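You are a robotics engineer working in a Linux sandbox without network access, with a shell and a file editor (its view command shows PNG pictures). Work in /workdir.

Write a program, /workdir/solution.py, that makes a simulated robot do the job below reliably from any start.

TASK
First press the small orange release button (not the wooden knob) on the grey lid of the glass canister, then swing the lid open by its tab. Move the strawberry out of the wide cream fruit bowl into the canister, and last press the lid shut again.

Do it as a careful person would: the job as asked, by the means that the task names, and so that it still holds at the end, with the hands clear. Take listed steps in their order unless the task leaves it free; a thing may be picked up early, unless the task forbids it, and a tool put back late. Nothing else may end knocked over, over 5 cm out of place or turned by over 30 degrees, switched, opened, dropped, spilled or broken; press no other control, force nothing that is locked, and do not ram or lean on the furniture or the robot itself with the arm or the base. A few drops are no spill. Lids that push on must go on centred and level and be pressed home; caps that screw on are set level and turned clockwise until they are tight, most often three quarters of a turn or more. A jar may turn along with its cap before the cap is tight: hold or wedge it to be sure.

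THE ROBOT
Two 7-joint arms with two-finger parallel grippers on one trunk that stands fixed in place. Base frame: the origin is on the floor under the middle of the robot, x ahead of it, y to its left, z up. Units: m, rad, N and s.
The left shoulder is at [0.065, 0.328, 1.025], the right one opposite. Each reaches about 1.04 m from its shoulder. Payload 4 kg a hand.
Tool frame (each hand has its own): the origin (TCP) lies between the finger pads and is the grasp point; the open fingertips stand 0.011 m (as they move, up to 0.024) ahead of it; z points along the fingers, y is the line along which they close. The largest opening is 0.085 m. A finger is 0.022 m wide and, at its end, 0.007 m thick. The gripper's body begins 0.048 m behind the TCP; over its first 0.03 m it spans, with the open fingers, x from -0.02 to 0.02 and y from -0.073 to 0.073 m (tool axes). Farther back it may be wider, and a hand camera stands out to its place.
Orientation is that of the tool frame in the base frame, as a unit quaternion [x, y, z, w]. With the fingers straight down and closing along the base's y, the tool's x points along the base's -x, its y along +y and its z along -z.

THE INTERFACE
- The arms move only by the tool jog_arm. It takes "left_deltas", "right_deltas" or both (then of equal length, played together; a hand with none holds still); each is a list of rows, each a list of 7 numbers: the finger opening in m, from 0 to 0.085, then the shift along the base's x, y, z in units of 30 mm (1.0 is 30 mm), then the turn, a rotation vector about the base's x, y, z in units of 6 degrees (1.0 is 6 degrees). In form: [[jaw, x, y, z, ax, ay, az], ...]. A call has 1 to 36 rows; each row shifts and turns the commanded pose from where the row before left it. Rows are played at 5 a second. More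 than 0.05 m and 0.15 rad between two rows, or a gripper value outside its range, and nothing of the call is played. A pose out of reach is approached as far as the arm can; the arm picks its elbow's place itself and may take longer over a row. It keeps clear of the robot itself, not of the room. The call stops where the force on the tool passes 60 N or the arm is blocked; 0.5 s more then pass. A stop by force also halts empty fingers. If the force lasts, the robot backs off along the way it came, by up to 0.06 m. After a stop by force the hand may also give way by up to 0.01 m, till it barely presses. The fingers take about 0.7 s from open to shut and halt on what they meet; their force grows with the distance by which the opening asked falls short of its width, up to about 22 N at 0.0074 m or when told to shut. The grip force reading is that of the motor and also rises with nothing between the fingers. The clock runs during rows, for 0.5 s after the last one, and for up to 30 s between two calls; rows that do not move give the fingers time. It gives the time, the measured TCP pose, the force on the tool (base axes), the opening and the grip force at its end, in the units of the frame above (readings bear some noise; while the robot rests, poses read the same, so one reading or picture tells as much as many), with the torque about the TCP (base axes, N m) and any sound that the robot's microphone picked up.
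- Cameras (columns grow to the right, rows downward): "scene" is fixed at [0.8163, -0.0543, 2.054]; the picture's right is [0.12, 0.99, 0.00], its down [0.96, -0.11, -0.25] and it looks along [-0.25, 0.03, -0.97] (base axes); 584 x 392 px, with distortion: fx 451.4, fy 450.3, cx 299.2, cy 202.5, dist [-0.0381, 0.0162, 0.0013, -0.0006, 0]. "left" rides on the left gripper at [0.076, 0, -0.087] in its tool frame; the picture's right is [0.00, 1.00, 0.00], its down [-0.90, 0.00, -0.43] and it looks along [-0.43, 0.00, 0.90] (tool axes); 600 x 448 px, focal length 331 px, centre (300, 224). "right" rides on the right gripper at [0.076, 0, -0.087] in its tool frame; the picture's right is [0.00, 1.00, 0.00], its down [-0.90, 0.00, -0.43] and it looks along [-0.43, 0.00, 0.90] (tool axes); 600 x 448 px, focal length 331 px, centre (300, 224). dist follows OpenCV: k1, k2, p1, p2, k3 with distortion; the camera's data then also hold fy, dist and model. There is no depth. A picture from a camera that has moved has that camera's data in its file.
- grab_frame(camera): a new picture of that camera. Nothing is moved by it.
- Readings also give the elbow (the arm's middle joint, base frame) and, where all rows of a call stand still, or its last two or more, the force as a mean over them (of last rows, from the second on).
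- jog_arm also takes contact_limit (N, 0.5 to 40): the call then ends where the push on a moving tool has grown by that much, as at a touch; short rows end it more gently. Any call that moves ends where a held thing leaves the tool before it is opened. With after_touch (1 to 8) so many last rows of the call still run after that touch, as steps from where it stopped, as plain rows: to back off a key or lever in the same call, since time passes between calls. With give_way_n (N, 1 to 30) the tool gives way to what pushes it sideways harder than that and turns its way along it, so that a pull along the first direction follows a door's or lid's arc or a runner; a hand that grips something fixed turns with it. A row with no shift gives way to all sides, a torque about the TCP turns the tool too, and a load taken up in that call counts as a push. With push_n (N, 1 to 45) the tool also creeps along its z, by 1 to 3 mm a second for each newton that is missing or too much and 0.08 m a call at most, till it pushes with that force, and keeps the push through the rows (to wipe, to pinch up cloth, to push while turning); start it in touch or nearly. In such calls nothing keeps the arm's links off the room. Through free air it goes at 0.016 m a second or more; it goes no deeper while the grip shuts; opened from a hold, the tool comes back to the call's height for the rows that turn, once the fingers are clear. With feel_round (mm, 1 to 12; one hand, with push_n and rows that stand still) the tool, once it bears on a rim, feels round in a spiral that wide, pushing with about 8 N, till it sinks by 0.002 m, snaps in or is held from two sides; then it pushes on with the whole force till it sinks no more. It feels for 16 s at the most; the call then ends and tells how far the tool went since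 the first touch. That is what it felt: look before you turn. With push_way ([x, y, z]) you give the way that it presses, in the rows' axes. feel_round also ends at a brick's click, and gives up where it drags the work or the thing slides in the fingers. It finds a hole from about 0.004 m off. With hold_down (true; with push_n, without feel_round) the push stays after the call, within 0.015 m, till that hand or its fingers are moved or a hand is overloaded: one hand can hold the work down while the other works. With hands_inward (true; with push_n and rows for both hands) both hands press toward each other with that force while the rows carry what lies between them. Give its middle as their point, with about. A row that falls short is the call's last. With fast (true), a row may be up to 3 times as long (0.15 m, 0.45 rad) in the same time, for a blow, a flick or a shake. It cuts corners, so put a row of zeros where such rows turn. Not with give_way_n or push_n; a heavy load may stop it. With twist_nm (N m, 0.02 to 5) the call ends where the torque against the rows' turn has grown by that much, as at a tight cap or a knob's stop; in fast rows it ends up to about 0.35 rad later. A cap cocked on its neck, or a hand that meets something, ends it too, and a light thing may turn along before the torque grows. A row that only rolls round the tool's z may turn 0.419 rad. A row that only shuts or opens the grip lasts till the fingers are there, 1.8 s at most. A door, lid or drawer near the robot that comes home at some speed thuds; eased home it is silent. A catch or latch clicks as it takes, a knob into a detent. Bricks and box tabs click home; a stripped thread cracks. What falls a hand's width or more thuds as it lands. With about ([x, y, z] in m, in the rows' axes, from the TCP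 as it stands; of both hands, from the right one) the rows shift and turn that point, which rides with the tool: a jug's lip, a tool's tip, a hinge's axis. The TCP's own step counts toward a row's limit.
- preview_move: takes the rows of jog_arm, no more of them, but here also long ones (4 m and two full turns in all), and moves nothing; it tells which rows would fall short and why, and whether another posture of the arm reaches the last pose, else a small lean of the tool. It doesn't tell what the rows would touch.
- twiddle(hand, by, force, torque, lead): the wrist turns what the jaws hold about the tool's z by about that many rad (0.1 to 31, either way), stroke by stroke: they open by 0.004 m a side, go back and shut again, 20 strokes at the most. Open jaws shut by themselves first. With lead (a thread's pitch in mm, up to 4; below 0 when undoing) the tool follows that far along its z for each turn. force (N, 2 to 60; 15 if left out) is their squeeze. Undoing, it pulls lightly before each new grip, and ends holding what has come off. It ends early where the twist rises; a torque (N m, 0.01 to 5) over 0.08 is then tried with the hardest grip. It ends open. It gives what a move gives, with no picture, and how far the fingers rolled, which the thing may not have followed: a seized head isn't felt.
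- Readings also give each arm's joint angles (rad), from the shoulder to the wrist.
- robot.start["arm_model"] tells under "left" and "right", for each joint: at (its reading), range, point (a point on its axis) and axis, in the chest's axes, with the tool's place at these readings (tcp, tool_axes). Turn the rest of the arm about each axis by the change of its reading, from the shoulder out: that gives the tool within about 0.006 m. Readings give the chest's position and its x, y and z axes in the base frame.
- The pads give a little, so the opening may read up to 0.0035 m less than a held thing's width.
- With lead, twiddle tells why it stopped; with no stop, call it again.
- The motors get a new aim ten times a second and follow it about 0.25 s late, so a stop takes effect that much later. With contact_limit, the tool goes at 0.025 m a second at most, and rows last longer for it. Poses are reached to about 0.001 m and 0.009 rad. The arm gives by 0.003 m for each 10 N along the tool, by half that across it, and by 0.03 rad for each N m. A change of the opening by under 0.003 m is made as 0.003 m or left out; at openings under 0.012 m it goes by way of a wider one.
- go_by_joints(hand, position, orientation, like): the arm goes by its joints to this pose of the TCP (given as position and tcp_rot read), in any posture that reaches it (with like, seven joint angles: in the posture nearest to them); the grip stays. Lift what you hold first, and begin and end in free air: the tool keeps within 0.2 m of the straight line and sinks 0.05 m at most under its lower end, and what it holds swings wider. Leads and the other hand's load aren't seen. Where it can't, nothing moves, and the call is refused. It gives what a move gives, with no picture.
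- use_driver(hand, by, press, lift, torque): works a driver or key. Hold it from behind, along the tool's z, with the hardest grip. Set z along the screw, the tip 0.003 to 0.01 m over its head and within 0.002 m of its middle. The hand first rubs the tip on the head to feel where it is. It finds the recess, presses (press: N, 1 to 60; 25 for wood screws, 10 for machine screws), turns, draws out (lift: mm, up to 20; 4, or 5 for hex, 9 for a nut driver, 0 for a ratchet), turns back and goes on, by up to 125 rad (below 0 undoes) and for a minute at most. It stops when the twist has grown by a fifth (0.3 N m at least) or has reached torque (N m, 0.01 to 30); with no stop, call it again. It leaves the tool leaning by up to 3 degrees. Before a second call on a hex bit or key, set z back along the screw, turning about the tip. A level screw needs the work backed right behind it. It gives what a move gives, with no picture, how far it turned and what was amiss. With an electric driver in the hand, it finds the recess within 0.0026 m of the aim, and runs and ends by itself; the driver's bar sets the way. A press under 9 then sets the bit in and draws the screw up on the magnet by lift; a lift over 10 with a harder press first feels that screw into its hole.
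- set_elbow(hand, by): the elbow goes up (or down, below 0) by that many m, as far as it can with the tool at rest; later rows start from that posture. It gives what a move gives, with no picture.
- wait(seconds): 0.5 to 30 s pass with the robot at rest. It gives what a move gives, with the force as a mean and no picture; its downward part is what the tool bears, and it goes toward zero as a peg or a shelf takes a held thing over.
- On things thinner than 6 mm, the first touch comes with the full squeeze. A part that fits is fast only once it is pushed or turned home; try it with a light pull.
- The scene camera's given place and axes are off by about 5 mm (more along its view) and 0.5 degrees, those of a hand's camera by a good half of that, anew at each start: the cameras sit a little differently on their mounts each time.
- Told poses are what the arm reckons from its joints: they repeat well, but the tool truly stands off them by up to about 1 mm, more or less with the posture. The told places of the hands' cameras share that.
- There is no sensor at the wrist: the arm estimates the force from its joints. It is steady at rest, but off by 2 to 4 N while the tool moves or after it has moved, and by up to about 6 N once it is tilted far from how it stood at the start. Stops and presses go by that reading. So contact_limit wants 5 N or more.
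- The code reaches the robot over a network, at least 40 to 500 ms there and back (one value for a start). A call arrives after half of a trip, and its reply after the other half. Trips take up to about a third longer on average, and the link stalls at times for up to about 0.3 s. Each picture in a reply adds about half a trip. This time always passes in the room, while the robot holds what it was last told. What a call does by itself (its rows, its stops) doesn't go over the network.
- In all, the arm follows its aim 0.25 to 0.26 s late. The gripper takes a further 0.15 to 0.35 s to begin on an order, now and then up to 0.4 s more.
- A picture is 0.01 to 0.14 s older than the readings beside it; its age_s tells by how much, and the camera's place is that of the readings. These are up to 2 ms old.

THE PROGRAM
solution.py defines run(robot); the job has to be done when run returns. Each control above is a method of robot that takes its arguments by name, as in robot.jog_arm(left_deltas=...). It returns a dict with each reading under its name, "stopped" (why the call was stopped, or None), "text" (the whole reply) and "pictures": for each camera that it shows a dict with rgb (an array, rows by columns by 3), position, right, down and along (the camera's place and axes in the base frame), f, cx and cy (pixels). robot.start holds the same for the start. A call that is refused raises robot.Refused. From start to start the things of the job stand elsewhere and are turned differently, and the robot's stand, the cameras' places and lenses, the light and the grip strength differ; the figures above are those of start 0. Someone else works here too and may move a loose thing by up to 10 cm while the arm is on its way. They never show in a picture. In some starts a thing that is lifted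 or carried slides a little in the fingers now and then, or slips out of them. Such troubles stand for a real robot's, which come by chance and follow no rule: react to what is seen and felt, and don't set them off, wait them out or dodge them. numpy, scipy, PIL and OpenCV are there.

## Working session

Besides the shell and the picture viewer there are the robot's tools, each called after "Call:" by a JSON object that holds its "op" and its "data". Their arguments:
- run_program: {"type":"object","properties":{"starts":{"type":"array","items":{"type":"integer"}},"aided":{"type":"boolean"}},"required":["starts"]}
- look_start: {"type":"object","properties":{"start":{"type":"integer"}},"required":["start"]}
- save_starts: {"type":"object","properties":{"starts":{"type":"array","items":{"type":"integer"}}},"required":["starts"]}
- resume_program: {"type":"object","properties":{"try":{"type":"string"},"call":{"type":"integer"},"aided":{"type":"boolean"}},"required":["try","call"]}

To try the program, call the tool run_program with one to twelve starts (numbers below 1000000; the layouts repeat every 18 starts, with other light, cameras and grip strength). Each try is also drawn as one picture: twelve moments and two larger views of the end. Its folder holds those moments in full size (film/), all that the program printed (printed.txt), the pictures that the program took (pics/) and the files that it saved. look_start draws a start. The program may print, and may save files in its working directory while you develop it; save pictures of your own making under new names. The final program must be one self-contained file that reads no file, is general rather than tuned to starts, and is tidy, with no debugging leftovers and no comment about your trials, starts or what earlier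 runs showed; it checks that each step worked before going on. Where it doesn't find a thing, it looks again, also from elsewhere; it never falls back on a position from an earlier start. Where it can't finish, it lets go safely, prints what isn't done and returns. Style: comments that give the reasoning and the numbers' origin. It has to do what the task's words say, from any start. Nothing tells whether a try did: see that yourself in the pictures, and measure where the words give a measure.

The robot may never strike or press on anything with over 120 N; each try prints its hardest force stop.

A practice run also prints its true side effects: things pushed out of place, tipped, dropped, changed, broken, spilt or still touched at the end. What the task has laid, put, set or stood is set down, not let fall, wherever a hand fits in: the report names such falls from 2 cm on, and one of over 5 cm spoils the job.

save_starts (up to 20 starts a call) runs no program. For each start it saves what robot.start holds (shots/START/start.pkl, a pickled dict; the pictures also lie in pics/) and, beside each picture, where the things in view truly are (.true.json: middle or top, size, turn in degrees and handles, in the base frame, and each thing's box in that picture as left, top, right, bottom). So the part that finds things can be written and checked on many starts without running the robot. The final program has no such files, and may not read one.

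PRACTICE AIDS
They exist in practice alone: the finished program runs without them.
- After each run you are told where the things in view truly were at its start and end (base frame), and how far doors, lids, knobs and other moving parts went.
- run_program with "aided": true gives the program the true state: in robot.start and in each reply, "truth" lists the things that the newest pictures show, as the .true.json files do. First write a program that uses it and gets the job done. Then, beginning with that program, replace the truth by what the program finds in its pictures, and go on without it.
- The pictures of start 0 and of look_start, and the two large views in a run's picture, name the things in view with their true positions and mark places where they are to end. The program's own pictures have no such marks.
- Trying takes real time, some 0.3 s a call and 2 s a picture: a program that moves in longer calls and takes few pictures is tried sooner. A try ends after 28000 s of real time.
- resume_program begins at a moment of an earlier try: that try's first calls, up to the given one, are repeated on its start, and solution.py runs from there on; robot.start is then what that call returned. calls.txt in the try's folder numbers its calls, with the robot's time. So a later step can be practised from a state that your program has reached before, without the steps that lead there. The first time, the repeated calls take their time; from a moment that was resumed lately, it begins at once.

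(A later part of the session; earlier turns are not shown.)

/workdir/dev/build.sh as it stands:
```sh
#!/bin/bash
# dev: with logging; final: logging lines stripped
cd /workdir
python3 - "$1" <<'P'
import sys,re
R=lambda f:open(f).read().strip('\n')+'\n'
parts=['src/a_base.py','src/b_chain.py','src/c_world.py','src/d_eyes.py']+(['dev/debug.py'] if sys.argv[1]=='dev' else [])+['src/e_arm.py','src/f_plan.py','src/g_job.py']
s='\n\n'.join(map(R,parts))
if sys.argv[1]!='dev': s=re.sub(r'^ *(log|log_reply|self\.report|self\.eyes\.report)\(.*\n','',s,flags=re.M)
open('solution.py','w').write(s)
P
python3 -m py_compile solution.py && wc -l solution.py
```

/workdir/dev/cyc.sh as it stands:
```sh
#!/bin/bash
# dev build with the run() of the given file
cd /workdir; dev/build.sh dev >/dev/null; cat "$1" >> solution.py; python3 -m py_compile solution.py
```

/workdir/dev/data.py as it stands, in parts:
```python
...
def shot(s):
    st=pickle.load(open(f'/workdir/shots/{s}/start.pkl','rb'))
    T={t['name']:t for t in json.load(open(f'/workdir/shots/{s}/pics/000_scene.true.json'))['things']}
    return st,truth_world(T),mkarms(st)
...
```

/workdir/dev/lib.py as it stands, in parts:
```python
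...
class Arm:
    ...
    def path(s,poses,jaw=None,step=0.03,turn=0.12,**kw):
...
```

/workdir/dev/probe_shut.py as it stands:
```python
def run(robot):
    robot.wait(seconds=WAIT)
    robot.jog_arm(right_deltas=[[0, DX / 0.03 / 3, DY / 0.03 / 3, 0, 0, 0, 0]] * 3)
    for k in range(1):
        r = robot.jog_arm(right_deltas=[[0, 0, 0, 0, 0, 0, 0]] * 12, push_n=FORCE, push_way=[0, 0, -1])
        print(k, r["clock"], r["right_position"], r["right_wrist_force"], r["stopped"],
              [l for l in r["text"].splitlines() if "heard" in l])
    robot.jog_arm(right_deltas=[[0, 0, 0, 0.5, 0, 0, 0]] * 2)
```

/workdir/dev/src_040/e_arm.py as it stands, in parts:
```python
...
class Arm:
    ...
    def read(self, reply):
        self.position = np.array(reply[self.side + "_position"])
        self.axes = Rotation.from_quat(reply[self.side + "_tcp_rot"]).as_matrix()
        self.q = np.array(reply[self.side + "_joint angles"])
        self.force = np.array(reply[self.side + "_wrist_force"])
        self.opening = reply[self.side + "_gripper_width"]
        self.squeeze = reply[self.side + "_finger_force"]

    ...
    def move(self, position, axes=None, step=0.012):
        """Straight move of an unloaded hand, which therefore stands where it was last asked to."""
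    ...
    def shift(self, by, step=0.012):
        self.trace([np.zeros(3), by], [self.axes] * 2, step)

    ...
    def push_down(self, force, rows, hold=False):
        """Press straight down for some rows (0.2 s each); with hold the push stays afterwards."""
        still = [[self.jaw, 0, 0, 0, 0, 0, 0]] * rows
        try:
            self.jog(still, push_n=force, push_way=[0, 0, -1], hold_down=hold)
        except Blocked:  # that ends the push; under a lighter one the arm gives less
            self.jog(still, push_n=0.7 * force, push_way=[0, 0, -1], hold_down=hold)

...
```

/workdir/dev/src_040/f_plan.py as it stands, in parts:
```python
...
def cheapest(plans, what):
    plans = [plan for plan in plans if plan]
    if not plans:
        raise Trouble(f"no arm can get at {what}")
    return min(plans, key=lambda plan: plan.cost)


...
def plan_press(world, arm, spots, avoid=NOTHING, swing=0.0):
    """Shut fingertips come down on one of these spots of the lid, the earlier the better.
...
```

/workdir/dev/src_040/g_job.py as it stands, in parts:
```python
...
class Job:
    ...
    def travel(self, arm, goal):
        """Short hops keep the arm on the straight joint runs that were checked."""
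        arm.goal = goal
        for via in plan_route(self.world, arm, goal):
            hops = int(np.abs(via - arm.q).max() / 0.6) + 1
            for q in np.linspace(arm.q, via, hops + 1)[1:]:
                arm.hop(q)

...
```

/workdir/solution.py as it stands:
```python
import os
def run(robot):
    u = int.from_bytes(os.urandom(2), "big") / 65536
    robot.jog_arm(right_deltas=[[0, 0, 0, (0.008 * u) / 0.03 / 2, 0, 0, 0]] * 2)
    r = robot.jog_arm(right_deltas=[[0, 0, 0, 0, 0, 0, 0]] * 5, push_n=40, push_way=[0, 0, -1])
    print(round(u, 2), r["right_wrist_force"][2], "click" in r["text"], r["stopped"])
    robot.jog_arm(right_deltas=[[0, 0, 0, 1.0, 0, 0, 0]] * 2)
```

```bash
cd /workdir && cat > dev/t_spot.py <<'EOF'
exec(open('/workdir/dev/data.py').read())
def log(*a): pass
for f in ('f_plan','g_job'): exec(open(f'/workdir/src/{f}.py').read())
for s in list(range(18))+list(range(100,136)):
    st,w,arms=shot(s); w.angle=ON_CATCH
    out=[]
    for spots in (SHUT_SPOTS,SHUT_SPOTS[:1]):
        p=cheapest([plan_press(w,a,spots) for a in arms],'x')
        o,l=w.lid(); loc=(p.anchor()-o)@l; z=p.axes[0][:,2]@l
        out.append(f"{p.arm.side:5} spot y {1000*loc[1]:4.0f} cost {p.cost:.2f} lean {np.degrees(np.arccos(-p.axes[0][2,2])):3.0f} head {np.degrees(np.arctan2(z[1],z[0])):5.0f}")
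    print(s,s%18,' | '.join(out))
EOF
python3 dev/t_spot.py | sort -k2,2n -s | awk '{print}' | cut -c1-125
```

```text
0 0 right spot y  -20 cost 1.06 lean  30 head   140 | right spot y   -0 cost 1.32 lean  30 head   140
108 0 right spot y  -20 cost 1.05 lean  30 head    97 | right spot y   -0 cost 1.39 lean  30 head   140
126 0 right spot y  -20 cost 1.05 lean  30 head    97 | right spot y   -0 cost 1.39 lean  30 head   140
1 1 right spot y  -20 cost 1.00 lean  30 head   127 | right spot y    0 cost 1.32 lean  30 head   141
109 1 right spot y  -20 cost 1.13 lean  30 head    98 | right spot y    0 cost 1.48 lean  30 head   141
127 1 right spot y  -20 cost 1.00 lean  30 head   127 | right spot y    0 cost 1.32 lean  30 head   141
2 2 right spot y  -20 cost 1.01 lean  30 head   133 | right spot y    0 cost 1.33 lean  30 head   133
110 2 right spot y  -20 cost 0.99 lean  30 head   133 | right spot y    0 cost 1.32 lean  30 head   133
128 2 right spot y  -20 cost 1.11 lean  30 head    89 | right spot y    0 cost 1.52 lean  30 head   118
3 3 right spot y   -0 cost 0.88 lean  30 head  -179 | right spot y   -0 cost 0.88 lean  30 head  -179
111 3 right spot y  -20 cost 1.00 lean  30 head   124 | right spot y   -0 cost 1.06 lean  30 head  -179
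129 3 right spot y   -0 cost 0.84 lean  30 head  -179 | right spot y   -0 cost 0.84 lean  30 head  -179
4 4 right spot y   -0 cost 0.86 lean  30 head  -178 | right spot y   -0 cost 0.86 lean  30 head  -178
112 4 right spot y   -0 cost 0.97 lean  30 head  -178 | right spot y   -0 cost 0.97 lean  30 head  -178
130 4 right spot y   -0 cost 1.01 lean  30 head  -178 | right spot y   -0 cost 1.01 lean  30 head  -178
5 5 right spot y  -20 cost 1.09 lean  30 head    97 | right spot y    0 cost 1.44 lean  30 head   141
113 5 right spot y  -20 cost 1.04 lean  30 head   126 | right spot y    0 cost 1.34 lean  30 head   141
131 5 right spot y  -20 cost 1.09 lean  30 head    97 | right spot y    0 cost 1.44 lean  30 head   141
6 6 left  spot y    0 cost 1.10 lean  30 head  -179 | left  spot y    0 cost 1.10 lean  30 head  -179
114 6 left  spot y    0 cost 0.93 lean  30 head  -179 | left  spot y    0 cost 0.93 lean  30 head  -179
132 6 left  spot y    0 cost 0.93 lean  30 head  -179 | left  spot y    0 cost 0.93 lean  30 head  -179
7 7 right spot y  -20 cost 1.22 lean  30 head  -132 | left  spot y   -0 cost 1.24 lean  30 head  -160
115 7 right spot y  -20 cost 1.07 lean  30 head  -132 | left  spot y   -0 cost 1.24 lean  30 head  -160
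133 7 right spot y  -20 cost 1.17 lean  30 head  -132 | left  spot y   -0 cost 1.24 lean  30 head  -160
8 8 left  spot y  -20 cost 1.26 lean  40 head  -120 | left  spot y    0 cost 1.43 lean  30 head  -121
116 8 left  spot y  -20 cost 1.28 lean  40 head  -120 | left  spot y    0 cost 1.44 lean  30 head  -121
134 8 left  spot y  -20 cost 1.28 lean  40 head  -120 | left  spot y    0 cost 1.44 lean  30 head  -121
9 9 right spot y  -20 cost 1.06 lean  30 head   101 | right spot y   -0 cost 1.28 lean  30 head   158
117 9 right spot y  -20 cost 1.00 lean  30 head   158 | right spot y   -0 cost 1.08 lean  30 head   158
135 9 right spot y  -20 cost 0.99 lean  30 head   158 | right spot y   -0 cost 1.08 lean  30 head   158
10 10 right spot y   -0 cost 0.97 lean  30 head  -170 | right spot y   -0 cost 0.97 lean  30 head  -170
100 10 left  spot y   -0 cost 1.01 lean  30 head   176 | left  spot y   -0 cost 1.01 lean  30 head   176
118 10 right spot y   -0 cost 0.79 lean  30 head   176 | right spot y   -0 cost 0.79 lean  30 head   176
11 11 left  spot y  -20 cost 1.07 lean  30 head  -128 | left  spot y   -0 cost 1.13 lean  30 head   176
101 11 left  spot y   -0 cost 0.82 lean  30 head   176 | left  spot y   -0 cost 0.82 lean  30 head   176
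119 11 left  spot y   -0 cost 0.97 lean  30 head   176 | left  spot y   -0 cost 0.97 lean  30 head   176
12 12 right spot y  -20 cost 1.03 lean  30 head   159 | right spot y    0 cost 1.11 lean  30 head   159
102 12 right spot y  -20 cost 1.02 lean  30 head   159 | right spot y    0 cost 1.10 lean  30 head   159
120 12 right spot y  -20 cost 1.03 lean  30 head   101 | right spot y    0 cost 1.25 lean  30 head   159
13 13 left  spot y  -20 cost 1.41 lean  40 head  -114 | left  spot y    0 cost 1.56 lean  30 head  -116
103 13 left  spot y  -20 cost 1.31 lean  40 head  -129 | left  spot y    0 cost 1.49 lean  30 head  -130
121 13 left  spot y  -20 cost 1.41 lean  40 head  -114 | left  spot y    0 cost 1.56 lean  30 head  -116
14 14 right spot y  -20 cost 1.06 lean  30 head    98 | right spot y    0 cost 1.30 lean  30 head   156
104 14 right spot y  -20 cost 1.06 lean  30 head   113 | right spot y    0 cost 1.31 lean  30 head   156
122 14 right spot y  -20 cost 1.02 lean  30 head   156 | right spot y    0 cost 1.13 lean  30 head   156
15 15 right spot y   -0 cost 0.95 lean  30 head  -174 | right spot y   -0 cost 0.95 lean  30 head  -174
105 15 left  spot y   -0 cost 1.00 lean  30 head  -174 | left  spot y   -0 cost 1.00 lean  30 head  -174
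123 15 right spot y   -0 cost 0.95 lean  30 head  -174 | right spot y   -0 cost 0.95 lean  30 head  -174
16 16 right spot y  -20 cost 0.99 lean  30 head   122 | right spot y   -0 cost 1.39 lean  30 head   122
106 16 right spot y  -20 cost 1.15 lean  30 head    92 | right spot y   -0 cost 1.56 lean  30 head   122
124 16 right spot y  -20 cost 1.15 lean  30 head    92 | right spot y   -0 cost 1.56 lean  30 head   122
17 17 left  spot y  -20 cost 0.99 lean  30 head  -126 | left  spot y   -0 cost 1.07 lean  30 head   178
107 17 left  spot y  -20 cost 1.05 lean  30 head  -126 | left  spot y   -0 cost 1.12 lean  30 head   178
125 17 left  spot y  -20 cost 0.99 lean  30 head  -126 | left  spot y   -0 cost 1.07 lean  30 head   178
```

```bash
cd /workdir && (echo "WAIT, DX, DY, FORCE = 0.73, 0.0, 0.0, 28"; cat dev/probe_shut.py; cat <<'EOF'
    import numpy as np
    rng = np.random.default_rng(1)
    out = []
    for k in range(14):
        z = robot.wait(seconds=0.5)["right_position"][2]
        h = 0.012 + 0.012 * rng.random()
        robot.jog_arm(right_deltas=[[0, 0, 0, (1.0905 + h - z) / 0.03 / 2, 0, 0, 0]] * 2)
        d = h + 0.016
        r = robot.jog_arm(right_deltas=[[0, 0, 0, -d / 0.03 / 2, 0, 0, 0]] * 2)
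        out.append((r["right_wrist_force"][2], r["stopped"]))
        robot.jog_arm(right_deltas=[[0, 0, 0, 0.03 / 0.03 / 2, 0, 0, 0]] * 2)
    print(out)
    r = robot.jog_arm(right_deltas=[[0, 0, 0, 0, 0, 0, 0]] * 25, push_n=42, push_way=[0, 0, -1])
    print(r["right_wrist_force"], r["stopped"])
    robot.jog_arm(right_deltas=[[0, 0, 0, 1.0, 0, 0, 0]] * 2)
EOF
) > solution.py; python3 -m py_compile solution.py
```

```text
(no output)
```

Call:
{"op": "resume_program", "data": {"try": "041_start450009", "call": 223}}

```text
start 450009: the program ran to its end; ended at 480 s after 62 calls; force stops 0; side effects: none; picture: runs/072_start450009/film.png
truly, at the start (base frame, m): canister vent button middle [0.532, 0.078, 1.067], slid to -0.0 (shut 0.0, open 0.003); canister lid middle [0.493, 0.087, 1.055], turned to -0.0 degrees (shut 0.0, open 100.0); hulled strawberry middle [0.913, -0.135, 0.936], turned -135.0 degrees; vacuum canister middle [0.492, 0.088, 0.979], turned 24.0 degrees; canister pump middle [0.486, 0.101, 1.115], slid to -0.0 (shut 0.0, open 0.028)
truly, at the end (base frame, m): canister vent button middle [0.533, 0.078, 1.067], slid to -0.0 (shut 0.0, open 0.003); canister lid middle [0.494, 0.086, 1.055], turned to -0.0 degrees (shut 0.0, open 100.0); hulled strawberry middle [0.496, 0.099, 0.934], turned -96.0 degrees; vacuum canister middle [0.493, 0.087, 0.979], turned 24.0 degrees; canister pump middle [0.487, 0.101, 1.115], slid to -0.0 (shut 0.0, open 0.028)
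truly, parts that move: canister vent button slides from 0 (shut) to 3 (open) mm: -0 at the start, -0 to -0 on the way, -0 at the end; canister lid turns from 0 (shut) to 100 (open) degrees: -0 at the start, -0 to 2.6 on the way, -0 at the end; canister pump slides from 0 (shut) to 28 (open) mm: -0 at the start, -0 to -0 on the way, -0 at the end
0 396.7 [0.4924, 0.037, 1.0897] [-3.3, -3.6, 28.1] None ['heard: click']
[(21.4, None), (20.4, None), (21.3, None), (21.6, None), (21.7, None), (22.6, None), (21.8, None), (20.7, None), (21.9, None), (21.6, None), (21.9, None), (21.1, None), (21.7, None), (20.9, None)]
[-4.6, -4.8, 42.6] None
```

```bash
cd /workdir && cat > solution.py <<'EOF'
import os
def run(robot):
    u = int.from_bytes(os.urandom(2), "big") / 65536
    up = 0.008 + 0.012 * u
    robot.jog_arm(right_deltas=[[0, 0, 0, up / 0.03 / 2, 0, 0, 0]] * 2)
    r = robot.jog_arm(right_deltas=[[0, 0, 0, -(up + 0.009 + 0.015) / 0.03, 0, 0, 0]])
    print(round(u, 2), r["right_wrist_force"][2], [l for l in r["text"].splitlines() if "heard" in l], r["stopped"])
    robot.jog_arm(right_deltas=[[0, 0, 0, 1.0, 0, 0, 0]] * 2)
EOF
```

```text
(no output)
```

Call:
{"op": "resume_program", "data": {"try": "041_start450009", "call": 223}}

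```text
start 450009: the program ran to its end; ended at 394 s after 3 calls; force stops 0; side effects: none; picture: runs/073_start450009/film.png
truly, at the start (base frame, m): canister vent button middle [0.532, 0.078, 1.067], slid to -0.0 (shut 0.0, open 0.003); canister lid middle [0.493, 0.087, 1.055], turned to -0.0 degrees (shut 0.0, open 100.0); hulled strawberry middle [0.913, -0.135, 0.936], turned -135.0 degrees; vacuum canister middle [0.492, 0.088, 0.979], turned 24.0 degrees; canister pump middle [0.486, 0.101, 1.115], slid to -0.0 (shut 0.0, open 0.028)
truly, at the end (base frame, m): canister vent button middle [0.533, 0.078, 1.067], slid to -0.0 (shut 0.0, open 0.003); canister lid middle [0.493, 0.086, 1.055], turned to -0.0 degrees (shut 0.0, open 100.0); hulled strawberry middle [0.496, 0.099, 0.934], turned -96.0 degrees; vacuum canister middle [0.493, 0.087, 0.979], turned 24.0 degrees; canister pump middle [0.487, 0.101, 1.115], slid to -0.0 (shut 0.0, open 0.028)
truly, parts that move: canister vent button slides from 0 (shut) to 3 (open) mm: -0 at the start, -0 to -0 on the way, -0 at the end; canister lid turns from 0 (shut) to 100 (open) degrees: -0 at the start, -0 to 2.6 on the way, -0 at the end; canister pump slides from 0 (shut) to 28 (open) mm: -0 at the start, -0 to -0 on the way, -0 at the end
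0.07 21.8 ['heard: click'] None
```

Call:
{"op": "resume_program", "data": {"try": "041_start450009", "call": 223}}

```text
start 450009: the program ran to its end; ended at 394 s after 3 calls; force stops 0; side effects: none; picture: runs/074_start450009/film.png
truly, at the start (base frame, m): canister vent button middle [0.532, 0.078, 1.067], slid to -0.0 (shut 0.0, open 0.003); canister lid middle [0.493, 0.087, 1.055], turned to -0.0 degrees (shut 0.0, open 100.0); hulled strawberry middle [0.913, -0.135, 0.936], turned -135.0 degrees; vacuum canister middle [0.492, 0.088, 0.979], turned 24.0 degrees; canister pump middle [0.486, 0.101, 1.115], slid to -0.0 (shut 0.0, open 0.028)
truly, at the end (base frame, m): canister vent button middle [0.533, 0.078, 1.067], slid to -0.0 (shut 0.0, open 0.003); canister lid middle [0.494, 0.086, 1.055], turned to -0.0 degrees (shut 0.0, open 100.0); hulled strawberry middle [0.496, 0.099, 0.934], turned -96.0 degrees; vacuum canister middle [0.493, 0.087, 0.979], turned 24.0 degrees; canister pump middle [0.487, 0.101, 1.115], slid to -0.0 (shut 0.0, open 0.028)
truly, parts that move: canister vent button slides from 0 (shut) to 3 (open) mm: -0 at the start, -0 to -0 on the way, -0 at the end; canister lid turns from 0 (shut) to 100 (open) degrees: -0 at the start, -0 to 2.6 on the way, -0 at the end; canister pump slides from 0 (shut) to 28 (open) mm: -0 at the start, -0 to -0 on the way, -0 at the end
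0.59 20.8 ['heard: click'] None
```

Call:
{"op": "resume_program", "data": {"try": "041_start450009", "call": 223}}

```text
start 450009: the program ran to its end; ended at 394 s after 3 calls; force stops 0; side effects: none; picture: runs/075_start450009/film.png
truly, at the start (base frame, m): canister vent button middle [0.532, 0.078, 1.067], slid to -0.0 (shut 0.0, open 0.003); canister lid middle [0.493, 0.087, 1.055], turned to -0.0 degrees (shut 0.0, open 100.0); hulled strawberry middle [0.913, -0.135, 0.936], turned -135.0 degrees; vacuum canister middle [0.492, 0.088, 0.979], turned 24.0 degrees; canister pump middle [0.486, 0.101, 1.115], slid to -0.0 (shut 0.0, open 0.028)
truly, at the end (base frame, m): canister vent button middle [0.533, 0.078, 1.067], slid to -0.0 (shut 0.0, open 0.003); canister lid middle [0.493, 0.086, 1.055], turned to -0.0 degrees (shut 0.0, open 100.0); hulled strawberry middle [0.496, 0.099, 0.934], turned -96.0 degrees; vacuum canister middle [0.493, 0.087, 0.979], turned 24.0 degrees; canister pump middle [0.487, 0.101, 1.115], slid to -0.0 (shut 0.0, open 0.028)
truly, parts that move: canister vent button slides from 0 (shut) to 3 (open) mm: -0 at the start, -0 to -0 on the way, -0 at the end; canister lid turns from 0 (shut) to 100 (open) degrees: -0 at the start, -0 to 2.6 on the way, -0 at the end; canister pump slides from 0 (shut) to 28 (open) mm: -0 at the start, -0 to -0 on the way, -0 at the end
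0.93 21.4 ['heard: click'] None
```

Call:
{"op": "resume_program", "data": {"try": "041_start450009", "call": 223}}

```text
start 450009: the program ran to its end; ended at 394 s after 3 calls; force stops 0; side effects: none; picture: runs/076_start450009/film.png
truly, at the start (base frame, m): canister vent button middle [0.532, 0.078, 1.067], slid to -0.0 (shut 0.0, open 0.003); canister lid middle [0.493, 0.087, 1.055], turned to -0.0 degrees (shut 0.0, open 100.0); hulled strawberry middle [0.913, -0.135, 0.936], turned -135.0 degrees; vacuum canister middle [0.492, 0.088, 0.979], turned 24.0 degrees; canister pump middle [0.486, 0.101, 1.115], slid to -0.0 (shut 0.0, open 0.028)
truly, at the end (base frame, m): canister vent button middle [0.534, 0.078, 1.067], slid to -0.0 (shut 0.0, open 0.003); canister lid middle [0.494, 0.086, 1.055], turned to -0.0 degrees (shut 0.0, open 100.0); hulled strawberry middle [0.496, 0.098, 0.934], turned -96.0 degrees; vacuum canister middle [0.493, 0.087, 0.979], turned 24.0 degrees; canister pump middle [0.487, 0.101, 1.115], slid to -0.0 (shut 0.0, open 0.028)
truly, parts that move: canister vent button slides from 0 (shut) to 3 (open) mm: -0 at the start, -0 to -0 on the way, -0 at the end; canister lid turns from 0 (shut) to 100 (open) degrees: -0 at the start, -0 to 2.6 on the way, -0 at the end; canister pump slides from 0 (shut) to 28 (open) mm: -0 at the start, -0 to -0 on the way, -0 at the end
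0.12 21.5 ['heard: click'] None
```

Call:
{"op": "resume_program", "data": {"try": "041_start450009", "call": 223}}

```text
start 450009: the program ran to its end; ended at 394 s after 3 calls; force stops 0; side effects: none; picture: runs/077_start450009/film.png
truly, at the start (base frame, m): canister vent button middle [0.532, 0.078, 1.067], slid to -0.0 (shut 0.0, open 0.003); canister lid middle [0.493, 0.087, 1.055], turned to -0.0 degrees (shut 0.0, open 100.0); hulled strawberry middle [0.913, -0.135, 0.936], turned -135.0 degrees; vacuum canister middle [0.492, 0.088, 0.979], turned 24.0 degrees; canister pump middle [0.486, 0.101, 1.115], slid to -0.0 (shut 0.0, open 0.028)
truly, at the end (base frame, m): canister vent button middle [0.533, 0.078, 1.067], slid to -0.0 (shut 0.0, open 0.003); canister lid middle [0.493, 0.086, 1.055], turned to -0.0 degrees (shut 0.0, open 100.0); hulled strawberry middle [0.496, 0.099, 0.934], turned -96.0 degrees; vacuum canister middle [0.493, 0.087, 0.979], turned 24.0 degrees; canister pump middle [0.487, 0.101, 1.115], slid to -0.0 (shut 0.0, open 0.028)
truly, parts that move: canister vent button slides from 0 (shut) to 3 (open) mm: -0 at the start, -0 to -0 on the way, -0 at the end; canister lid turns from 0 (shut) to 100 (open) degrees: -0 at the start, -0 to 2.6 on the way, -0 at the end; canister pump slides from 0 (shut) to 28 (open) mm: -0 at the start, -0 to -0 on the way, -0 at the end
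0.7 20.8 ['heard: click'] None
```

Call:
{"op": "resume_program", "data": {"try": "041_start450009", "call": 223}}

```text
start 450009: the program ran to its end; ended at 394 s after 3 calls; force stops 0; side effects: none; picture: runs/078_start450009/film.png
truly, at the start (base frame, m): canister vent button middle [0.532, 0.078, 1.067], slid to -0.0 (shut 0.0, open 0.003); canister lid middle [0.493, 0.087, 1.055], turned to -0.0 degrees (shut 0.0, open 100.0); hulled strawberry middle [0.913, -0.135, 0.936], turned -135.0 degrees; vacuum canister middle [0.492, 0.088, 0.979], turned 24.0 degrees; canister pump middle [0.486, 0.101, 1.115], slid to -0.0 (shut 0.0, open 0.028)
truly, at the end (base frame, m): canister vent button middle [0.534, 0.078, 1.067], slid to -0.0 (shut 0.0, open 0.003); canister lid middle [0.494, 0.086, 1.055], turned to -0.0 degrees (shut 0.0, open 100.0); hulled strawberry middle [0.496, 0.098, 0.934], turned -96.0 degrees; vacuum canister middle [0.493, 0.087, 0.979], turned 24.0 degrees; canister pump middle [0.487, 0.101, 1.115], slid to -0.0 (shut 0.0, open 0.028)
truly, parts that move: canister vent button slides from 0 (shut) to 3 (open) mm: -0 at the start, -0 to -0 on the way, -0 at the end; canister lid turns from 0 (shut) to 100 (open) degrees: -0 at the start, -0 to 2.6 on the way, -0 at the end; canister pump slides from 0 (shut) to 28 (open) mm: -0 at the start, -0 to -0 on the way, -0 at the end
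0.12 21.5 ['heard: click'] None
```

Call:
{"op": "resume_program", "data": {"try": "041_start450009", "call": 223}}

```text
start 450009: the program ran to its end; ended at 394 s after 3 calls; force stops 1, the hardest at 60 N; side effects: none; picture: runs/079_start450009/film.png
truly, at the start (base frame, m): canister vent button middle [0.532, 0.078, 1.067], slid to -0.0 (shut 0.0, open 0.003); canister lid middle [0.493, 0.087, 1.055], turned to -0.0 degrees (shut 0.0, open 100.0); hulled strawberry middle [0.913, -0.135, 0.936], turned -135.0 degrees; vacuum canister middle [0.492, 0.088, 0.979], turned 24.0 degrees; canister pump middle [0.486, 0.101, 1.115], slid to -0.0 (shut 0.0, open 0.028)
truly, at the end (base frame, m): canister vent button middle [0.533, 0.078, 1.067], slid to -0.0 (shut 0.0, open 0.003); canister lid middle [0.493, 0.087, 1.055], turned to -0.0 degrees (shut 0.0, open 100.0); hulled strawberry middle [0.496, 0.099, 0.934], turned -96.0 degrees; vacuum canister middle [0.493, 0.088, 0.979], turned 24.0 degrees; canister pump middle [0.487, 0.101, 1.115], slid to -0.0 (shut 0.0, open 0.028)
truly, parts that move: canister vent button slides from 0 (shut) to 3 (open) mm: -0 at the start, -0 to -0 on the way, -0 at the end; canister lid turns from 0 (shut) to 100 (open) degrees: -0 at the start, -0 to 2.6 on the way, -0 at the end; canister pump slides from 0 (shut) to 28 (open) mm: -0 at the start, -0 to -0 on the way, -0 at the end
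0.15 2.3 ['heard: click'] stopped in row 1 (right hand): the force on the tool passed its limit at 60 N (the readings are from after the stop); the commanded pose is now the measured one
```

```bash
cd /workdir && cat > dev/r_near.py <<'EOF'


def run(robot):
    import os
    u = int.from_bytes(os.urandom(2), "big") / 65536
    job = Job(robot)
    w, arm = job.world, job.arms[1]
    w.state = np.array([0.4933, 0.0865, 1.055, rad(-65.6), ON_CATCH])
    w.bowl, w.berry = np.array([0.955, -0.177]), np.array([0.496, 0.099, 0.93])
    arm.jaw = SHUT
    arm.shift(0.06 * UP, step=0.03)
    plan = plan_press(w, arm, [(-0.010, -0.042, LID_TOP)])
    job.travel(arm, plan.q[0])
    arm.move(plan.position[1], step=0.03)
    arm.move(plan.position[-1] + (0.003 + 0.005 * u) * UP)
    arm.push_down(32, 12)
    print(round(u, 2), arm.force, arm.clicks, round(np.degrees(np.arccos(-arm.axes[2, 2]))), os.getcwd())
    arm.shift(0.04 * UP, step=0.03)
EOF
dev/cyc.sh dev/r_near.py
```

```text
(no output)
```

Call:
{"op": "resume_program", "data": {"try": "041_start450009", "call": 223}}

```text
start 450009: the program ran to its end; ended at 401 s after 6 calls; force stops 0; side effects: none; picture: runs/080_start450009/film.png
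truly, at the start (base frame, m): canister vent button middle [0.532, 0.078, 1.067], slid to -0.0 (shut 0.0, open 0.003); canister lid middle [0.493, 0.087, 1.055], turned to -0.0 degrees (shut 0.0, open 100.0); hulled strawberry middle [0.913, -0.135, 0.936], turned -135.0 degrees; vacuum canister middle [0.492, 0.088, 0.979], turned 24.0 degrees; canister pump middle [0.486, 0.101, 1.115], slid to -0.0 (shut 0.0, open 0.028)
truly, at the end (base frame, m): canister vent button middle [0.533, 0.078, 1.067], slid to -0.0 (shut 0.0, open 0.003); canister lid middle [0.493, 0.086, 1.055], turned to -0.0 degrees (shut 0.0, open 100.0); hulled strawberry middle [0.496, 0.099, 0.934], turned -96.0 degrees; vacuum canister middle [0.493, 0.087, 0.979], turned 24.0 degrees; canister pump middle [0.487, 0.101, 1.115], slid to -0.0 (shut 0.0, open 0.028)
truly, parts that move: canister vent button slides from 0 (shut) to 3 (open) mm: -0 at the start, -0 to -0 on the way, -0 at the end; canister lid turns from 0 (shut) to 100 (open) degrees: -0 at the start, -0 to 2.6 on the way, -0 at the end; canister pump slides from 0 (shut) to 28 (open) mm: -0 at the start, -0 to -0 on the way, -0 at the end
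0.55 [-2.6 -4.5 32.2] 1 41 /workdir/runs/080_start450009
```

```bash
cd /workdir && sed -i 's|u = int.from_bytes(os.urandom(2), "big") / 65536|u = int(os.path.basename(os.getcwd())[:3]) * 0.618034 % 1|; s|, os.getcwd())$|)|' dev/r_near.py && tail -8 dev/r_near.py && dev/cyc.sh dev/r_near.py
```

```text
    arm.shift(0.06 * UP, step=0.03)
    plan = plan_press(w, arm, [(-0.010, -0.042, LID_TOP)])
    job.travel(arm, plan.q[0])
    arm.move(plan.position[1], step=0.03)
    arm.move(plan.position[-1] + (0.003 + 0.005 * u) * UP)
    arm.push_down(32, 12)
    print(round(u, 2), arm.force, arm.clicks, round(np.degrees(np.arccos(-arm.axes[2, 2]))))
    arm.shift(0.04 * UP, step=0.03)
```

Call:
{"op": "resume_program", "data": {"try": "041_start450009", "call": 223}}

```text
start 450009: the program ran to its end; ended at 401 s after 6 calls; force stops 0; side effects: none; picture: runs/081_start450009/film.png
truly, at the start (base frame, m): canister vent button middle [0.532, 0.078, 1.067], slid to -0.0 (shut 0.0, open 0.003); canister lid middle [0.493, 0.087, 1.055], turned to -0.0 degrees (shut 0.0, open 100.0); hulled strawberry middle [0.913, -0.135, 0.936], turned -135.0 degrees; vacuum canister middle [0.492, 0.088, 0.979], turned 24.0 degrees; canister pump middle [0.486, 0.101, 1.115], slid to -0.0 (shut 0.0, open 0.028)
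truly, at the end (base frame, m): canister vent button middle [0.533, 0.078, 1.067], slid to -0.0 (shut 0.0, open 0.003); canister lid middle [0.493, 0.086, 1.055], turned to -0.0 degrees (shut 0.0, open 100.0); hulled strawberry middle [0.496, 0.099, 0.934], turned -96.0 degrees; vacuum canister middle [0.493, 0.087, 0.979], turned 24.0 degrees; canister pump middle [0.487, 0.101, 1.115], slid to -0.0 (shut 0.0, open 0.028)
truly, parts that move: canister vent button slides from 0 (shut) to 3 (open) mm: -0 at the start, -0 to -0 on the way, -0 at the end; canister lid turns from 0 (shut) to 100 (open) degrees: -0 at the start, -0 to 2.6 on the way, -0 at the end; canister pump slides from 0 (shut) to 28 (open) mm: -0 at the start, -0 to -0 on the way, -0 at the end
0.06 [-2.2 -3.1 31.9] 1 41
```

Call:
{"op": "resume_program", "data": {"try": "041_start450009", "call": 223}}

```text
start 450009: the program ran to its end; ended at 401 s after 6 calls; force stops 0; side effects: none; picture: runs/082_start450009/film.png
truly, at the start (base frame, m): canister vent button middle [0.532, 0.078, 1.067], slid to -0.0 (shut 0.0, open 0.003); canister lid middle [0.493, 0.087, 1.055], turned to -0.0 degrees (shut 0.0, open 100.0); hulled strawberry middle [0.913, -0.135, 0.936], turned -135.0 degrees; vacuum canister middle [0.492, 0.088, 0.979], turned 24.0 degrees; canister pump middle [0.486, 0.101, 1.115], slid to -0.0 (shut 0.0, open 0.028)
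truly, at the end (base frame, m): canister vent button middle [0.533, 0.078, 1.067], slid to -0.0 (shut 0.0, open 0.003); canister lid middle [0.493, 0.086, 1.055], turned to -0.0 degrees (shut 0.0, open 100.0); hulled strawberry middle [0.496, 0.099, 0.934], turned -96.0 degrees; vacuum canister middle [0.493, 0.087, 0.979], turned 24.0 degrees; canister pump middle [0.487, 0.101, 1.115], slid to -0.0 (shut 0.0, open 0.028)
truly, parts that move: canister vent button slides from 0 (shut) to 3 (open) mm: -0 at the start, -0 to -0 on the way, -0 at the end; canister lid turns from 0 (shut) to 100 (open) degrees: -0 at the start, -0 to 2.6 on the way, -0 at the end; canister pump slides from 0 (shut) to 28 (open) mm: -0 at the start, -0 to -0 on the way, -0 at the end
0.68 [-2.8 -5.2 32.6] 1 41
```

Call:
{"op": "resume_program", "data": {"try": "041_start450009", "call": 223}}

```text
start 450009: the program ran to its end; ended at 401 s after 6 calls; force stops 0; side effects: none; picture: runs/083_start450009/film.png
truly, at the start (base frame, m): canister vent button middle [0.532, 0.078, 1.067], slid to -0.0 (shut 0.0, open 0.003); canister lid middle [0.493, 0.087, 1.055], turned to -0.0 degrees (shut 0.0, open 100.0); hulled strawberry middle [0.913, -0.135, 0.936], turned -135.0 degrees; vacuum canister middle [0.492, 0.088, 0.979], turned 24.0 degrees; canister pump middle [0.486, 0.101, 1.115], slid to -0.0 (shut 0.0, open 0.028)
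truly, at the end (base frame, m): canister vent button middle [0.533, 0.078, 1.067], slid to -0.0 (shut 0.0, open 0.003); canister lid middle [0.493, 0.086, 1.055], turned to -0.0 degrees (shut 0.0, open 100.0); hulled strawberry middle [0.496, 0.099, 0.934], turned -96.0 degrees; vacuum canister middle [0.493, 0.087, 0.979], turned 24.0 degrees; canister pump middle [0.487, 0.101, 1.115], slid to -0.0 (shut 0.0, open 0.028)
truly, parts that move: canister vent button slides from 0 (shut) to 3 (open) mm: -0 at the start, -0 to -0 on the way, -0 at the end; canister lid turns from 0 (shut) to 100 (open) degrees: -0 at the start, -0 to 2.6 on the way, -0 at the end; canister pump slides from 0 (shut) to 28 (open) mm: -0 at the start, -0 to -0 on the way, -0 at the end
0.3 [-2.2 -4.8 32.5] 1 41
```

Call:
{"op": "resume_program", "data": {"try": "041_start450009", "call": 223}}

```text
start 450009: the program ran to its end; ended at 401 s after 6 calls; force stops 0; side effects: none; picture: runs/084_start450009/film.png
truly, at the start (base frame, m): canister vent button middle [0.532, 0.078, 1.067], slid to -0.0 (shut 0.0, open 0.003); canister lid middle [0.493, 0.087, 1.055], turned to -0.0 degrees (shut 0.0, open 100.0); hulled strawberry middle [0.913, -0.135, 0.936], turned -135.0 degrees; vacuum canister middle [0.492, 0.088, 0.979], turned 24.0 degrees; canister pump middle [0.486, 0.101, 1.115], slid to -0.0 (shut 0.0, open 0.028)
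truly, at the end (base frame, m): canister vent button middle [0.533, 0.078, 1.067], slid to -0.0 (shut 0.0, open 0.003); canister lid middle [0.493, 0.086, 1.055], turned to -0.0 degrees (shut 0.0, open 100.0); hulled strawberry middle [0.496, 0.099, 0.934], turned -96.0 degrees; vacuum canister middle [0.493, 0.087, 0.979], turned 24.0 degrees; canister pump middle [0.487, 0.101, 1.115], slid to -0.0 (shut 0.0, open 0.028)
truly, parts that move: canister vent button slides from 0 (shut) to 3 (open) mm: -0 at the start, -0 to -0 on the way, -0 at the end; canister lid turns from 0 (shut) to 100 (open) degrees: -0 at the start, -0 to 2.6 on the way, -0 at the end; canister pump slides from 0 (shut) to 28 (open) mm: -0 at the start, -0 to -0 on the way, -0 at the end
0.91 [-2.7 -5.1 31.2] 1 41
```

Call:
{"op": "resume_program", "data": {"try": "041_start450009", "call": 223}}

```text
start 450009: the program ran to its end; ended at 401 s after 6 calls; force stops 0; side effects: canister lid was forced against its lock; picture: runs/085_start450009/film.png
truly, at the start (base frame, m): canister vent button middle [0.532, 0.078, 1.067], slid to -0.0 (shut 0.0, open 0.003); canister lid middle [0.493, 0.087, 1.055], turned to -0.0 degrees (shut 0.0, open 100.0); hulled strawberry middle [0.913, -0.135, 0.936], turned -135.0 degrees; vacuum canister middle [0.492, 0.088, 0.979], turned 24.0 degrees; canister pump middle [0.486, 0.101, 1.115], slid to -0.0 (shut 0.0, open 0.028)
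truly, at the end (base frame, m): canister vent button middle [0.533, 0.078, 1.067], slid to -0.0 (shut 0.0, open 0.003); canister lid middle [0.493, 0.086, 1.055], turned to -0.0 degrees (shut 0.0, open 100.0); hulled strawberry middle [0.496, 0.099, 0.934], turned -96.0 degrees; vacuum canister middle [0.493, 0.087, 0.979], turned 24.0 degrees; canister pump middle [0.487, 0.101, 1.115], slid to -0.0 (shut 0.0, open 0.028)
truly, parts that move: canister vent button slides from 0 (shut) to 3 (open) mm: -0 at the start, -0 to -0 on the way, -0 at the end; canister lid turns from 0 (shut) to 100 (open) degrees: -0 at the start, -0 to 2.6 on the way, -0 at the end; canister pump slides from 0 (shut) to 28 (open) mm: -0 at the start, -0 to -0 on the way, -0 at the end
0.53 [-2.5 -3.8 31.8] 1 41
```

Call:
{"op": "resume_program", "data": {"try": "041_start450009", "call": 223}}

```text
start 450009: the program ran to its end; ended at 402 s after 6 calls; force stops 0; side effects: none; picture: runs/086_start450009/film.png
truly, at the start (base frame, m): canister vent button middle [0.532, 0.078, 1.067], slid to -0.0 (shut 0.0, open 0.003); canister lid middle [0.493, 0.087, 1.055], turned to -0.0 degrees (shut 0.0, open 100.0); hulled strawberry middle [0.913, -0.135, 0.936], turned -135.0 degrees; vacuum canister middle [0.492, 0.088, 0.979], turned 24.0 degrees; canister pump middle [0.486, 0.101, 1.115], slid to -0.0 (shut 0.0, open 0.028)
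truly, at the end (base frame, m): canister vent button middle [0.533, 0.078, 1.067], slid to -0.0 (shut 0.0, open 0.003); canister lid middle [0.493, 0.086, 1.055], turned to -0.0 degrees (shut 0.0, open 100.0); hulled strawberry middle [0.496, 0.099, 0.934], turned -96.0 degrees; vacuum canister middle [0.493, 0.087, 0.979], turned 24.0 degrees; canister pump middle [0.487, 0.101, 1.115], slid to -0.0 (shut 0.0, open 0.028)
truly, parts that move: canister vent button slides from 0 (shut) to 3 (open) mm: -0 at the start, -0 to -0 on the way, -0 at the end; canister lid turns from 0 (shut) to 100 (open) degrees: -0 at the start, -0 to 2.6 on the way, -0 at the end; canister pump slides from 0 (shut) to 28 (open) mm: -0 at the start, -0 to -0 on the way, -0 at the end
0.15 [-2.1 -3.7 32. ] 1 41
```

Call:
{"op": "resume_program", "data": {"try": "041_start450009", "call": 223}}

```text
start 450009: the program ran to its end; ended at 401 s after 6 calls; force stops 0; side effects: none; picture: runs/087_start450009/film.png
truly, at the start (base frame, m): canister vent button middle [0.532, 0.078, 1.067], slid to -0.0 (shut 0.0, open 0.003); canister lid middle [0.493, 0.087, 1.055], turned to -0.0 degrees (shut 0.0, open 100.0); hulled strawberry middle [0.913, -0.135, 0.936], turned -135.0 degrees; vacuum canister middle [0.492, 0.088, 0.979], turned 24.0 degrees; canister pump middle [0.486, 0.101, 1.115], slid to -0.0 (shut 0.0, open 0.028)
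truly, at the end (base frame, m): canister vent button middle [0.533, 0.078, 1.067], slid to -0.0 (shut 0.0, open 0.003); canister lid middle [0.493, 0.086, 1.055], turned to -0.0 degrees (shut 0.0, open 100.0); hulled strawberry middle [0.496, 0.099, 0.934], turned -96.0 degrees; vacuum canister middle [0.493, 0.087, 0.979], turned 24.0 degrees; canister pump middle [0.487, 0.101, 1.115], slid to -0.0 (shut 0.0, open 0.028)
truly, parts that move: canister vent button slides from 0 (shut) to 3 (open) mm: -0 at the start, -0 to -0 on the way, -0 at the end; canister lid turns from 0 (shut) to 100 (open) degrees: -0 at the start, -0 to 2.6 on the way, -0 at the end; canister pump slides from 0 (shut) to 28 (open) mm: -0 at the start, -0 to -0 on the way, -0 at the end
0.77 [-3.  -5.9 32.9] 1 41
```

Call:
{"op": "resume_program", "data": {"try": "041_start450009", "call": 223}}

```text
start 450009: the program ran to its end; ended at 401 s after 6 calls; force stops 0; side effects: none; picture: runs/088_start450009/film.png
truly, at the start (base frame, m): canister vent button middle [0.532, 0.078, 1.067], slid to -0.0 (shut 0.0, open 0.003); canister lid middle [0.493, 0.087, 1.055], turned to -0.0 degrees (shut 0.0, open 100.0); hulled strawberry middle [0.913, -0.135, 0.936], turned -135.0 degrees; vacuum canister middle [0.492, 0.088, 0.979], turned 24.0 degrees; canister pump middle [0.486, 0.101, 1.115], slid to -0.0 (shut 0.0, open 0.028)
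truly, at the end (base frame, m): canister vent button middle [0.533, 0.078, 1.067], slid to -0.0 (shut 0.0, open 0.003); canister lid middle [0.493, 0.086, 1.055], turned to -0.0 degrees (shut 0.0, open 100.0); hulled strawberry middle [0.496, 0.099, 0.934], turned -96.0 degrees; vacuum canister middle [0.493, 0.087, 0.979], turned 24.0 degrees; canister pump middle [0.487, 0.101, 1.115], slid to -0.0 (shut 0.0, open 0.028)
truly, parts that move: canister vent button slides from 0 (shut) to 3 (open) mm: -0 at the start, -0 to -0 on the way, -0 at the end; canister lid turns from 0 (shut) to 100 (open) degrees: -0 at the start, -0 to 2.6 on the way, -0 at the end; canister pump slides from 0 (shut) to 28 (open) mm: -0 at the start, -0 to -0 on the way, -0 at the end
0.39 [-2.2 -4.9 32.3] 1 41
```

Call:
{"op": "resume_program", "data": {"try": "041_start450009", "call": 223}}

```text
start 450009: the program ran to its end; ended at 401 s after 6 calls; force stops 0; side effects: none; picture: runs/089_start450009/film.png
truly, at the start (base frame, m): canister vent button middle [0.532, 0.078, 1.067], slid to -0.0 (shut 0.0, open 0.003); canister lid middle [0.493, 0.087, 1.055], turned to -0.0 degrees (shut 0.0, open 100.0); hulled strawberry middle [0.913, -0.135, 0.936], turned -135.0 degrees; vacuum canister middle [0.492, 0.088, 0.979], turned 24.0 degrees; canister pump middle [0.486, 0.101, 1.115], slid to -0.0 (shut 0.0, open 0.028)
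truly, at the end (base frame, m): canister vent button middle [0.533, 0.078, 1.067], slid to -0.0 (shut 0.0, open 0.003); canister lid middle [0.493, 0.086, 1.055], turned to -0.0 degrees (shut 0.0, open 100.0); hulled strawberry middle [0.496, 0.099, 0.934], turned -96.0 degrees; vacuum canister middle [0.493, 0.087, 0.979], turned 24.0 degrees; canister pump middle [0.487, 0.101, 1.115], slid to -0.0 (shut 0.0, open 0.028)
truly, parts that move: canister vent button slides from 0 (shut) to 3 (open) mm: -0 at the start, -0 to -0 on the way, -0 at the end; canister lid turns from 0 (shut) to 100 (open) degrees: -0 at the start, -0 to 2.6 on the way, -0 at the end; canister pump slides from 0 (shut) to 28 (open) mm: -0 at the start, -0 to -0 on the way, -0 at the end
0.01 [-2.7 -4.7 32.1] 1 41
```

Call:
{"op": "resume_program", "data": {"try": "041_start450009", "call": 223}}

```text
start 450009: the program ran to its end; ended at 401 s after 6 calls; force stops 0; side effects: none; picture: runs/090_start450009/film.png
truly, at the start (base frame, m): canister vent button middle [0.532, 0.078, 1.067], slid to -0.0 (shut 0.0, open 0.003); canister lid middle [0.493, 0.087, 1.055], turned to -0.0 degrees (shut 0.0, open 100.0); hulled strawberry middle [0.913, -0.135, 0.936], turned -135.0 degrees; vacuum canister middle [0.492, 0.088, 0.979], turned 24.0 degrees; canister pump middle [0.486, 0.101, 1.115], slid to -0.0 (shut 0.0, open 0.028)
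truly, at the end (base frame, m): canister vent button middle [0.533, 0.078, 1.067], slid to -0.0 (shut 0.0, open 0.003); canister lid middle [0.493, 0.086, 1.055], turned to -0.0 degrees (shut 0.0, open 100.0); hulled strawberry middle [0.496, 0.099, 0.934], turned -96.0 degrees; vacuum canister middle [0.493, 0.087, 0.979], turned 24.0 degrees; canister pump middle [0.487, 0.101, 1.115], slid to -0.0 (shut 0.0, open 0.028)
truly, parts that move: canister vent button slides from 0 (shut) to 3 (open) mm: -0 at the start, -0 to -0 on the way, -0 at the end; canister lid turns from 0 (shut) to 100 (open) degrees: -0 at the start, -0 to 2.6 on the way, -0 at the end; canister pump slides from 0 (shut) to 28 (open) mm: -0 at the start, -0 to -0 on the way, -0 at the end
0.62 [-2.6 -5.2 32.1] 1 41
```

```bash
cd /workdir && cat > solution.py <<'EOF'
import os
def run(robot):
    u = int(os.path.basename(os.getcwd())[:3]) * 0.618034 % 1
    jaw = 0.002
    show = lambda r: print(r["right_position"], r["right_wrist_force"], r["right_gripper_width"],
                           [l for l in r["text"].splitlines() if "heard" in l], r["stopped"])
    show(robot.jog_arm(right_deltas=[[jaw, 0, 0, -0.002 * u / 0.03 / 4, 0, 0, 0]] * 4))
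    show(robot.jog_arm(right_deltas=[[jaw, 0, 0, -0.001 / 0.03, 0, 0, 0]] * 18))
EOF
```

```text
(no output)
```

Call:
{"op": "resume_program", "data": {"try": "041_start450009", "call": 206}}

```text
start 450009: the program ran to its end; ended at 370 s after 2 calls; force stops 0; side effects: canister lid is still touched; canister lid was forced against its lock; picture: runs/091_start450009/film.png
truly, at the start (base frame, m): canister vent button middle [0.532, 0.078, 1.067], slid to -0.0 (shut 0.0, open 0.003); canister lid middle [0.493, 0.087, 1.055], turned to -0.0 degrees (shut 0.0, open 100.0); hulled strawberry middle [0.913, -0.135, 0.936], turned -135.0 degrees; vacuum canister middle [0.492, 0.088, 0.979], turned 24.0 degrees; canister pump middle [0.486, 0.101, 1.115], slid to -0.0 (shut 0.0, open 0.028)
truly, at the end (base frame, m): canister vent button middle [0.533, 0.078, 1.067], slid to -0.0 (shut 0.0, open 0.003); canister lid middle [0.493, 0.086, 1.055], turned to -0.0 degrees (shut 0.0, open 100.0); hulled strawberry middle [0.496, 0.099, 0.935], turned -96.0 degrees; vacuum canister middle [0.493, 0.087, 0.979], turned 24.0 degrees; canister pump middle [0.487, 0.101, 1.115], slid to -0.0 (shut 0.0, open 0.028)
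truly, parts that move: canister vent button slides from 0 (shut) to 3 (open) mm: -0 at the start, -0 to 3 on the way, -0 at the end; canister lid turns from 0 (shut) to 100 (open) degrees: -0 at the start, -0 to 96.4 on the way, -0 at the end; canister pump slides from 0 (shut) to 28 (open) mm: -0 at the start, -0 to -0 on the way, -0 at the end; island top drawer slides from 0 (shut) to 440 (open) mm: 0 at the start, 0 to 0 on the way, 0 at the end; island middle drawer slides from 0 (shut) to 440 (open) mm: 0 at the start, 0 to 0 on the way, 0 at the end
[0.5236, -0.0048, 1.0624] [2.4, -1.8, 3.6] 0.008 [] None
[0.5235, -0.0051, 1.0562] [1.9, -2.9, 23.6] 0.0084 ['heard: click'] None
```

Call:
{"op": "resume_program", "data": {"try": "041_start450009", "call": 206}}

```text
start 450009: the program ran to its end; ended at 369 s after 2 calls; force stops 0; side effects: canister lid is still touched; picture: runs/092_start450009/film.png
truly, at the start (base frame, m): canister vent button middle [0.532, 0.078, 1.067], slid to -0.0 (shut 0.0, open 0.003); canister lid middle [0.493, 0.087, 1.055], turned to -0.0 degrees (shut 0.0, open 100.0); hulled strawberry middle [0.913, -0.135, 0.936], turned -135.0 degrees; vacuum canister middle [0.492, 0.088, 0.979], turned 24.0 degrees; canister pump middle [0.486, 0.101, 1.115], slid to -0.0 (shut 0.0, open 0.028)
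truly, at the end (base frame, m): canister vent button middle [0.533, 0.078, 1.067], slid to -0.0 (shut 0.0, open 0.003); canister lid middle [0.493, 0.086, 1.055], turned to -0.0 degrees (shut 0.0, open 100.0); hulled strawberry middle [0.496, 0.099, 0.935], turned -96.0 degrees; vacuum canister middle [0.493, 0.087, 0.979], turned 24.0 degrees; canister pump middle [0.487, 0.101, 1.115], slid to -0.0 (shut 0.0, open 0.028)
truly, parts that move: canister vent button slides from 0 (shut) to 3 (open) mm: -0 at the start, -0 to -0 on the way, -0 at the end; canister lid turns from 0 (shut) to 100 (open) degrees: -0 at the start, -0 to 2.6 on the way, -0 at the end; canister pump slides from 0 (shut) to 28 (open) mm: -0 at the start, -0 to -0 on the way, -0 at the end
[0.5236, -0.0048, 1.0621] [2.2, -1.9, 4.5] 0.008 [] None
[0.5235, -0.0051, 1.0561] [2.4, -3.6, 25.3] 0.0084 ['heard: click'] None
```

Call:
{"op": "resume_program", "data": {"try": "041_start450009", "call": 206}}

```text
start 450009: the program ran to its end; ended at 370 s after 2 calls; force stops 0; side effects: canister lid is still touched; picture: runs/093_start450009/film.png
truly, at the start (base frame, m): canister vent button middle [0.532, 0.078, 1.067], slid to -0.0 (shut 0.0, open 0.003); canister lid middle [0.493, 0.087, 1.055], turned to -0.0 degrees (shut 0.0, open 100.0); hulled strawberry middle [0.913, -0.135, 0.936], turned -135.0 degrees; vacuum canister middle [0.492, 0.088, 0.979], turned 24.0 degrees; canister pump middle [0.486, 0.101, 1.115], slid to -0.0 (shut 0.0, open 0.028)
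truly, at the end (base frame, m): canister vent button middle [0.533, 0.078, 1.067], slid to -0.0 (shut 0.0, open 0.003); canister lid middle [0.493, 0.086, 1.055], turned to -0.0 degrees (shut 0.0, open 100.0); hulled strawberry middle [0.496, 0.099, 0.934], turned -96.0 degrees; vacuum canister middle [0.493, 0.087, 0.979], turned 24.0 degrees; canister pump middle [0.487, 0.101, 1.115], slid to -0.0 (shut 0.0, open 0.028)
truly, parts that move: canister vent button slides from 0 (shut) to 3 (open) mm: -0 at the start, -0 to -0 on the way, -0 at the end; canister lid turns from 0 (shut) to 100 (open) degrees: -0 at the start, -0 to 2.6 on the way, -0 at the end; canister pump slides from 0 (shut) to 28 (open) mm: -0 at the start, -0 to -0 on the way, -0 at the end
[0.5236, -0.0048, 1.0623] [2.3, -1.9, 3.8] 0.008 [] None
[0.5235, -0.0051, 1.0562] [1.8, -2.8, 23.5] 0.0084 ['heard: click'] None
```

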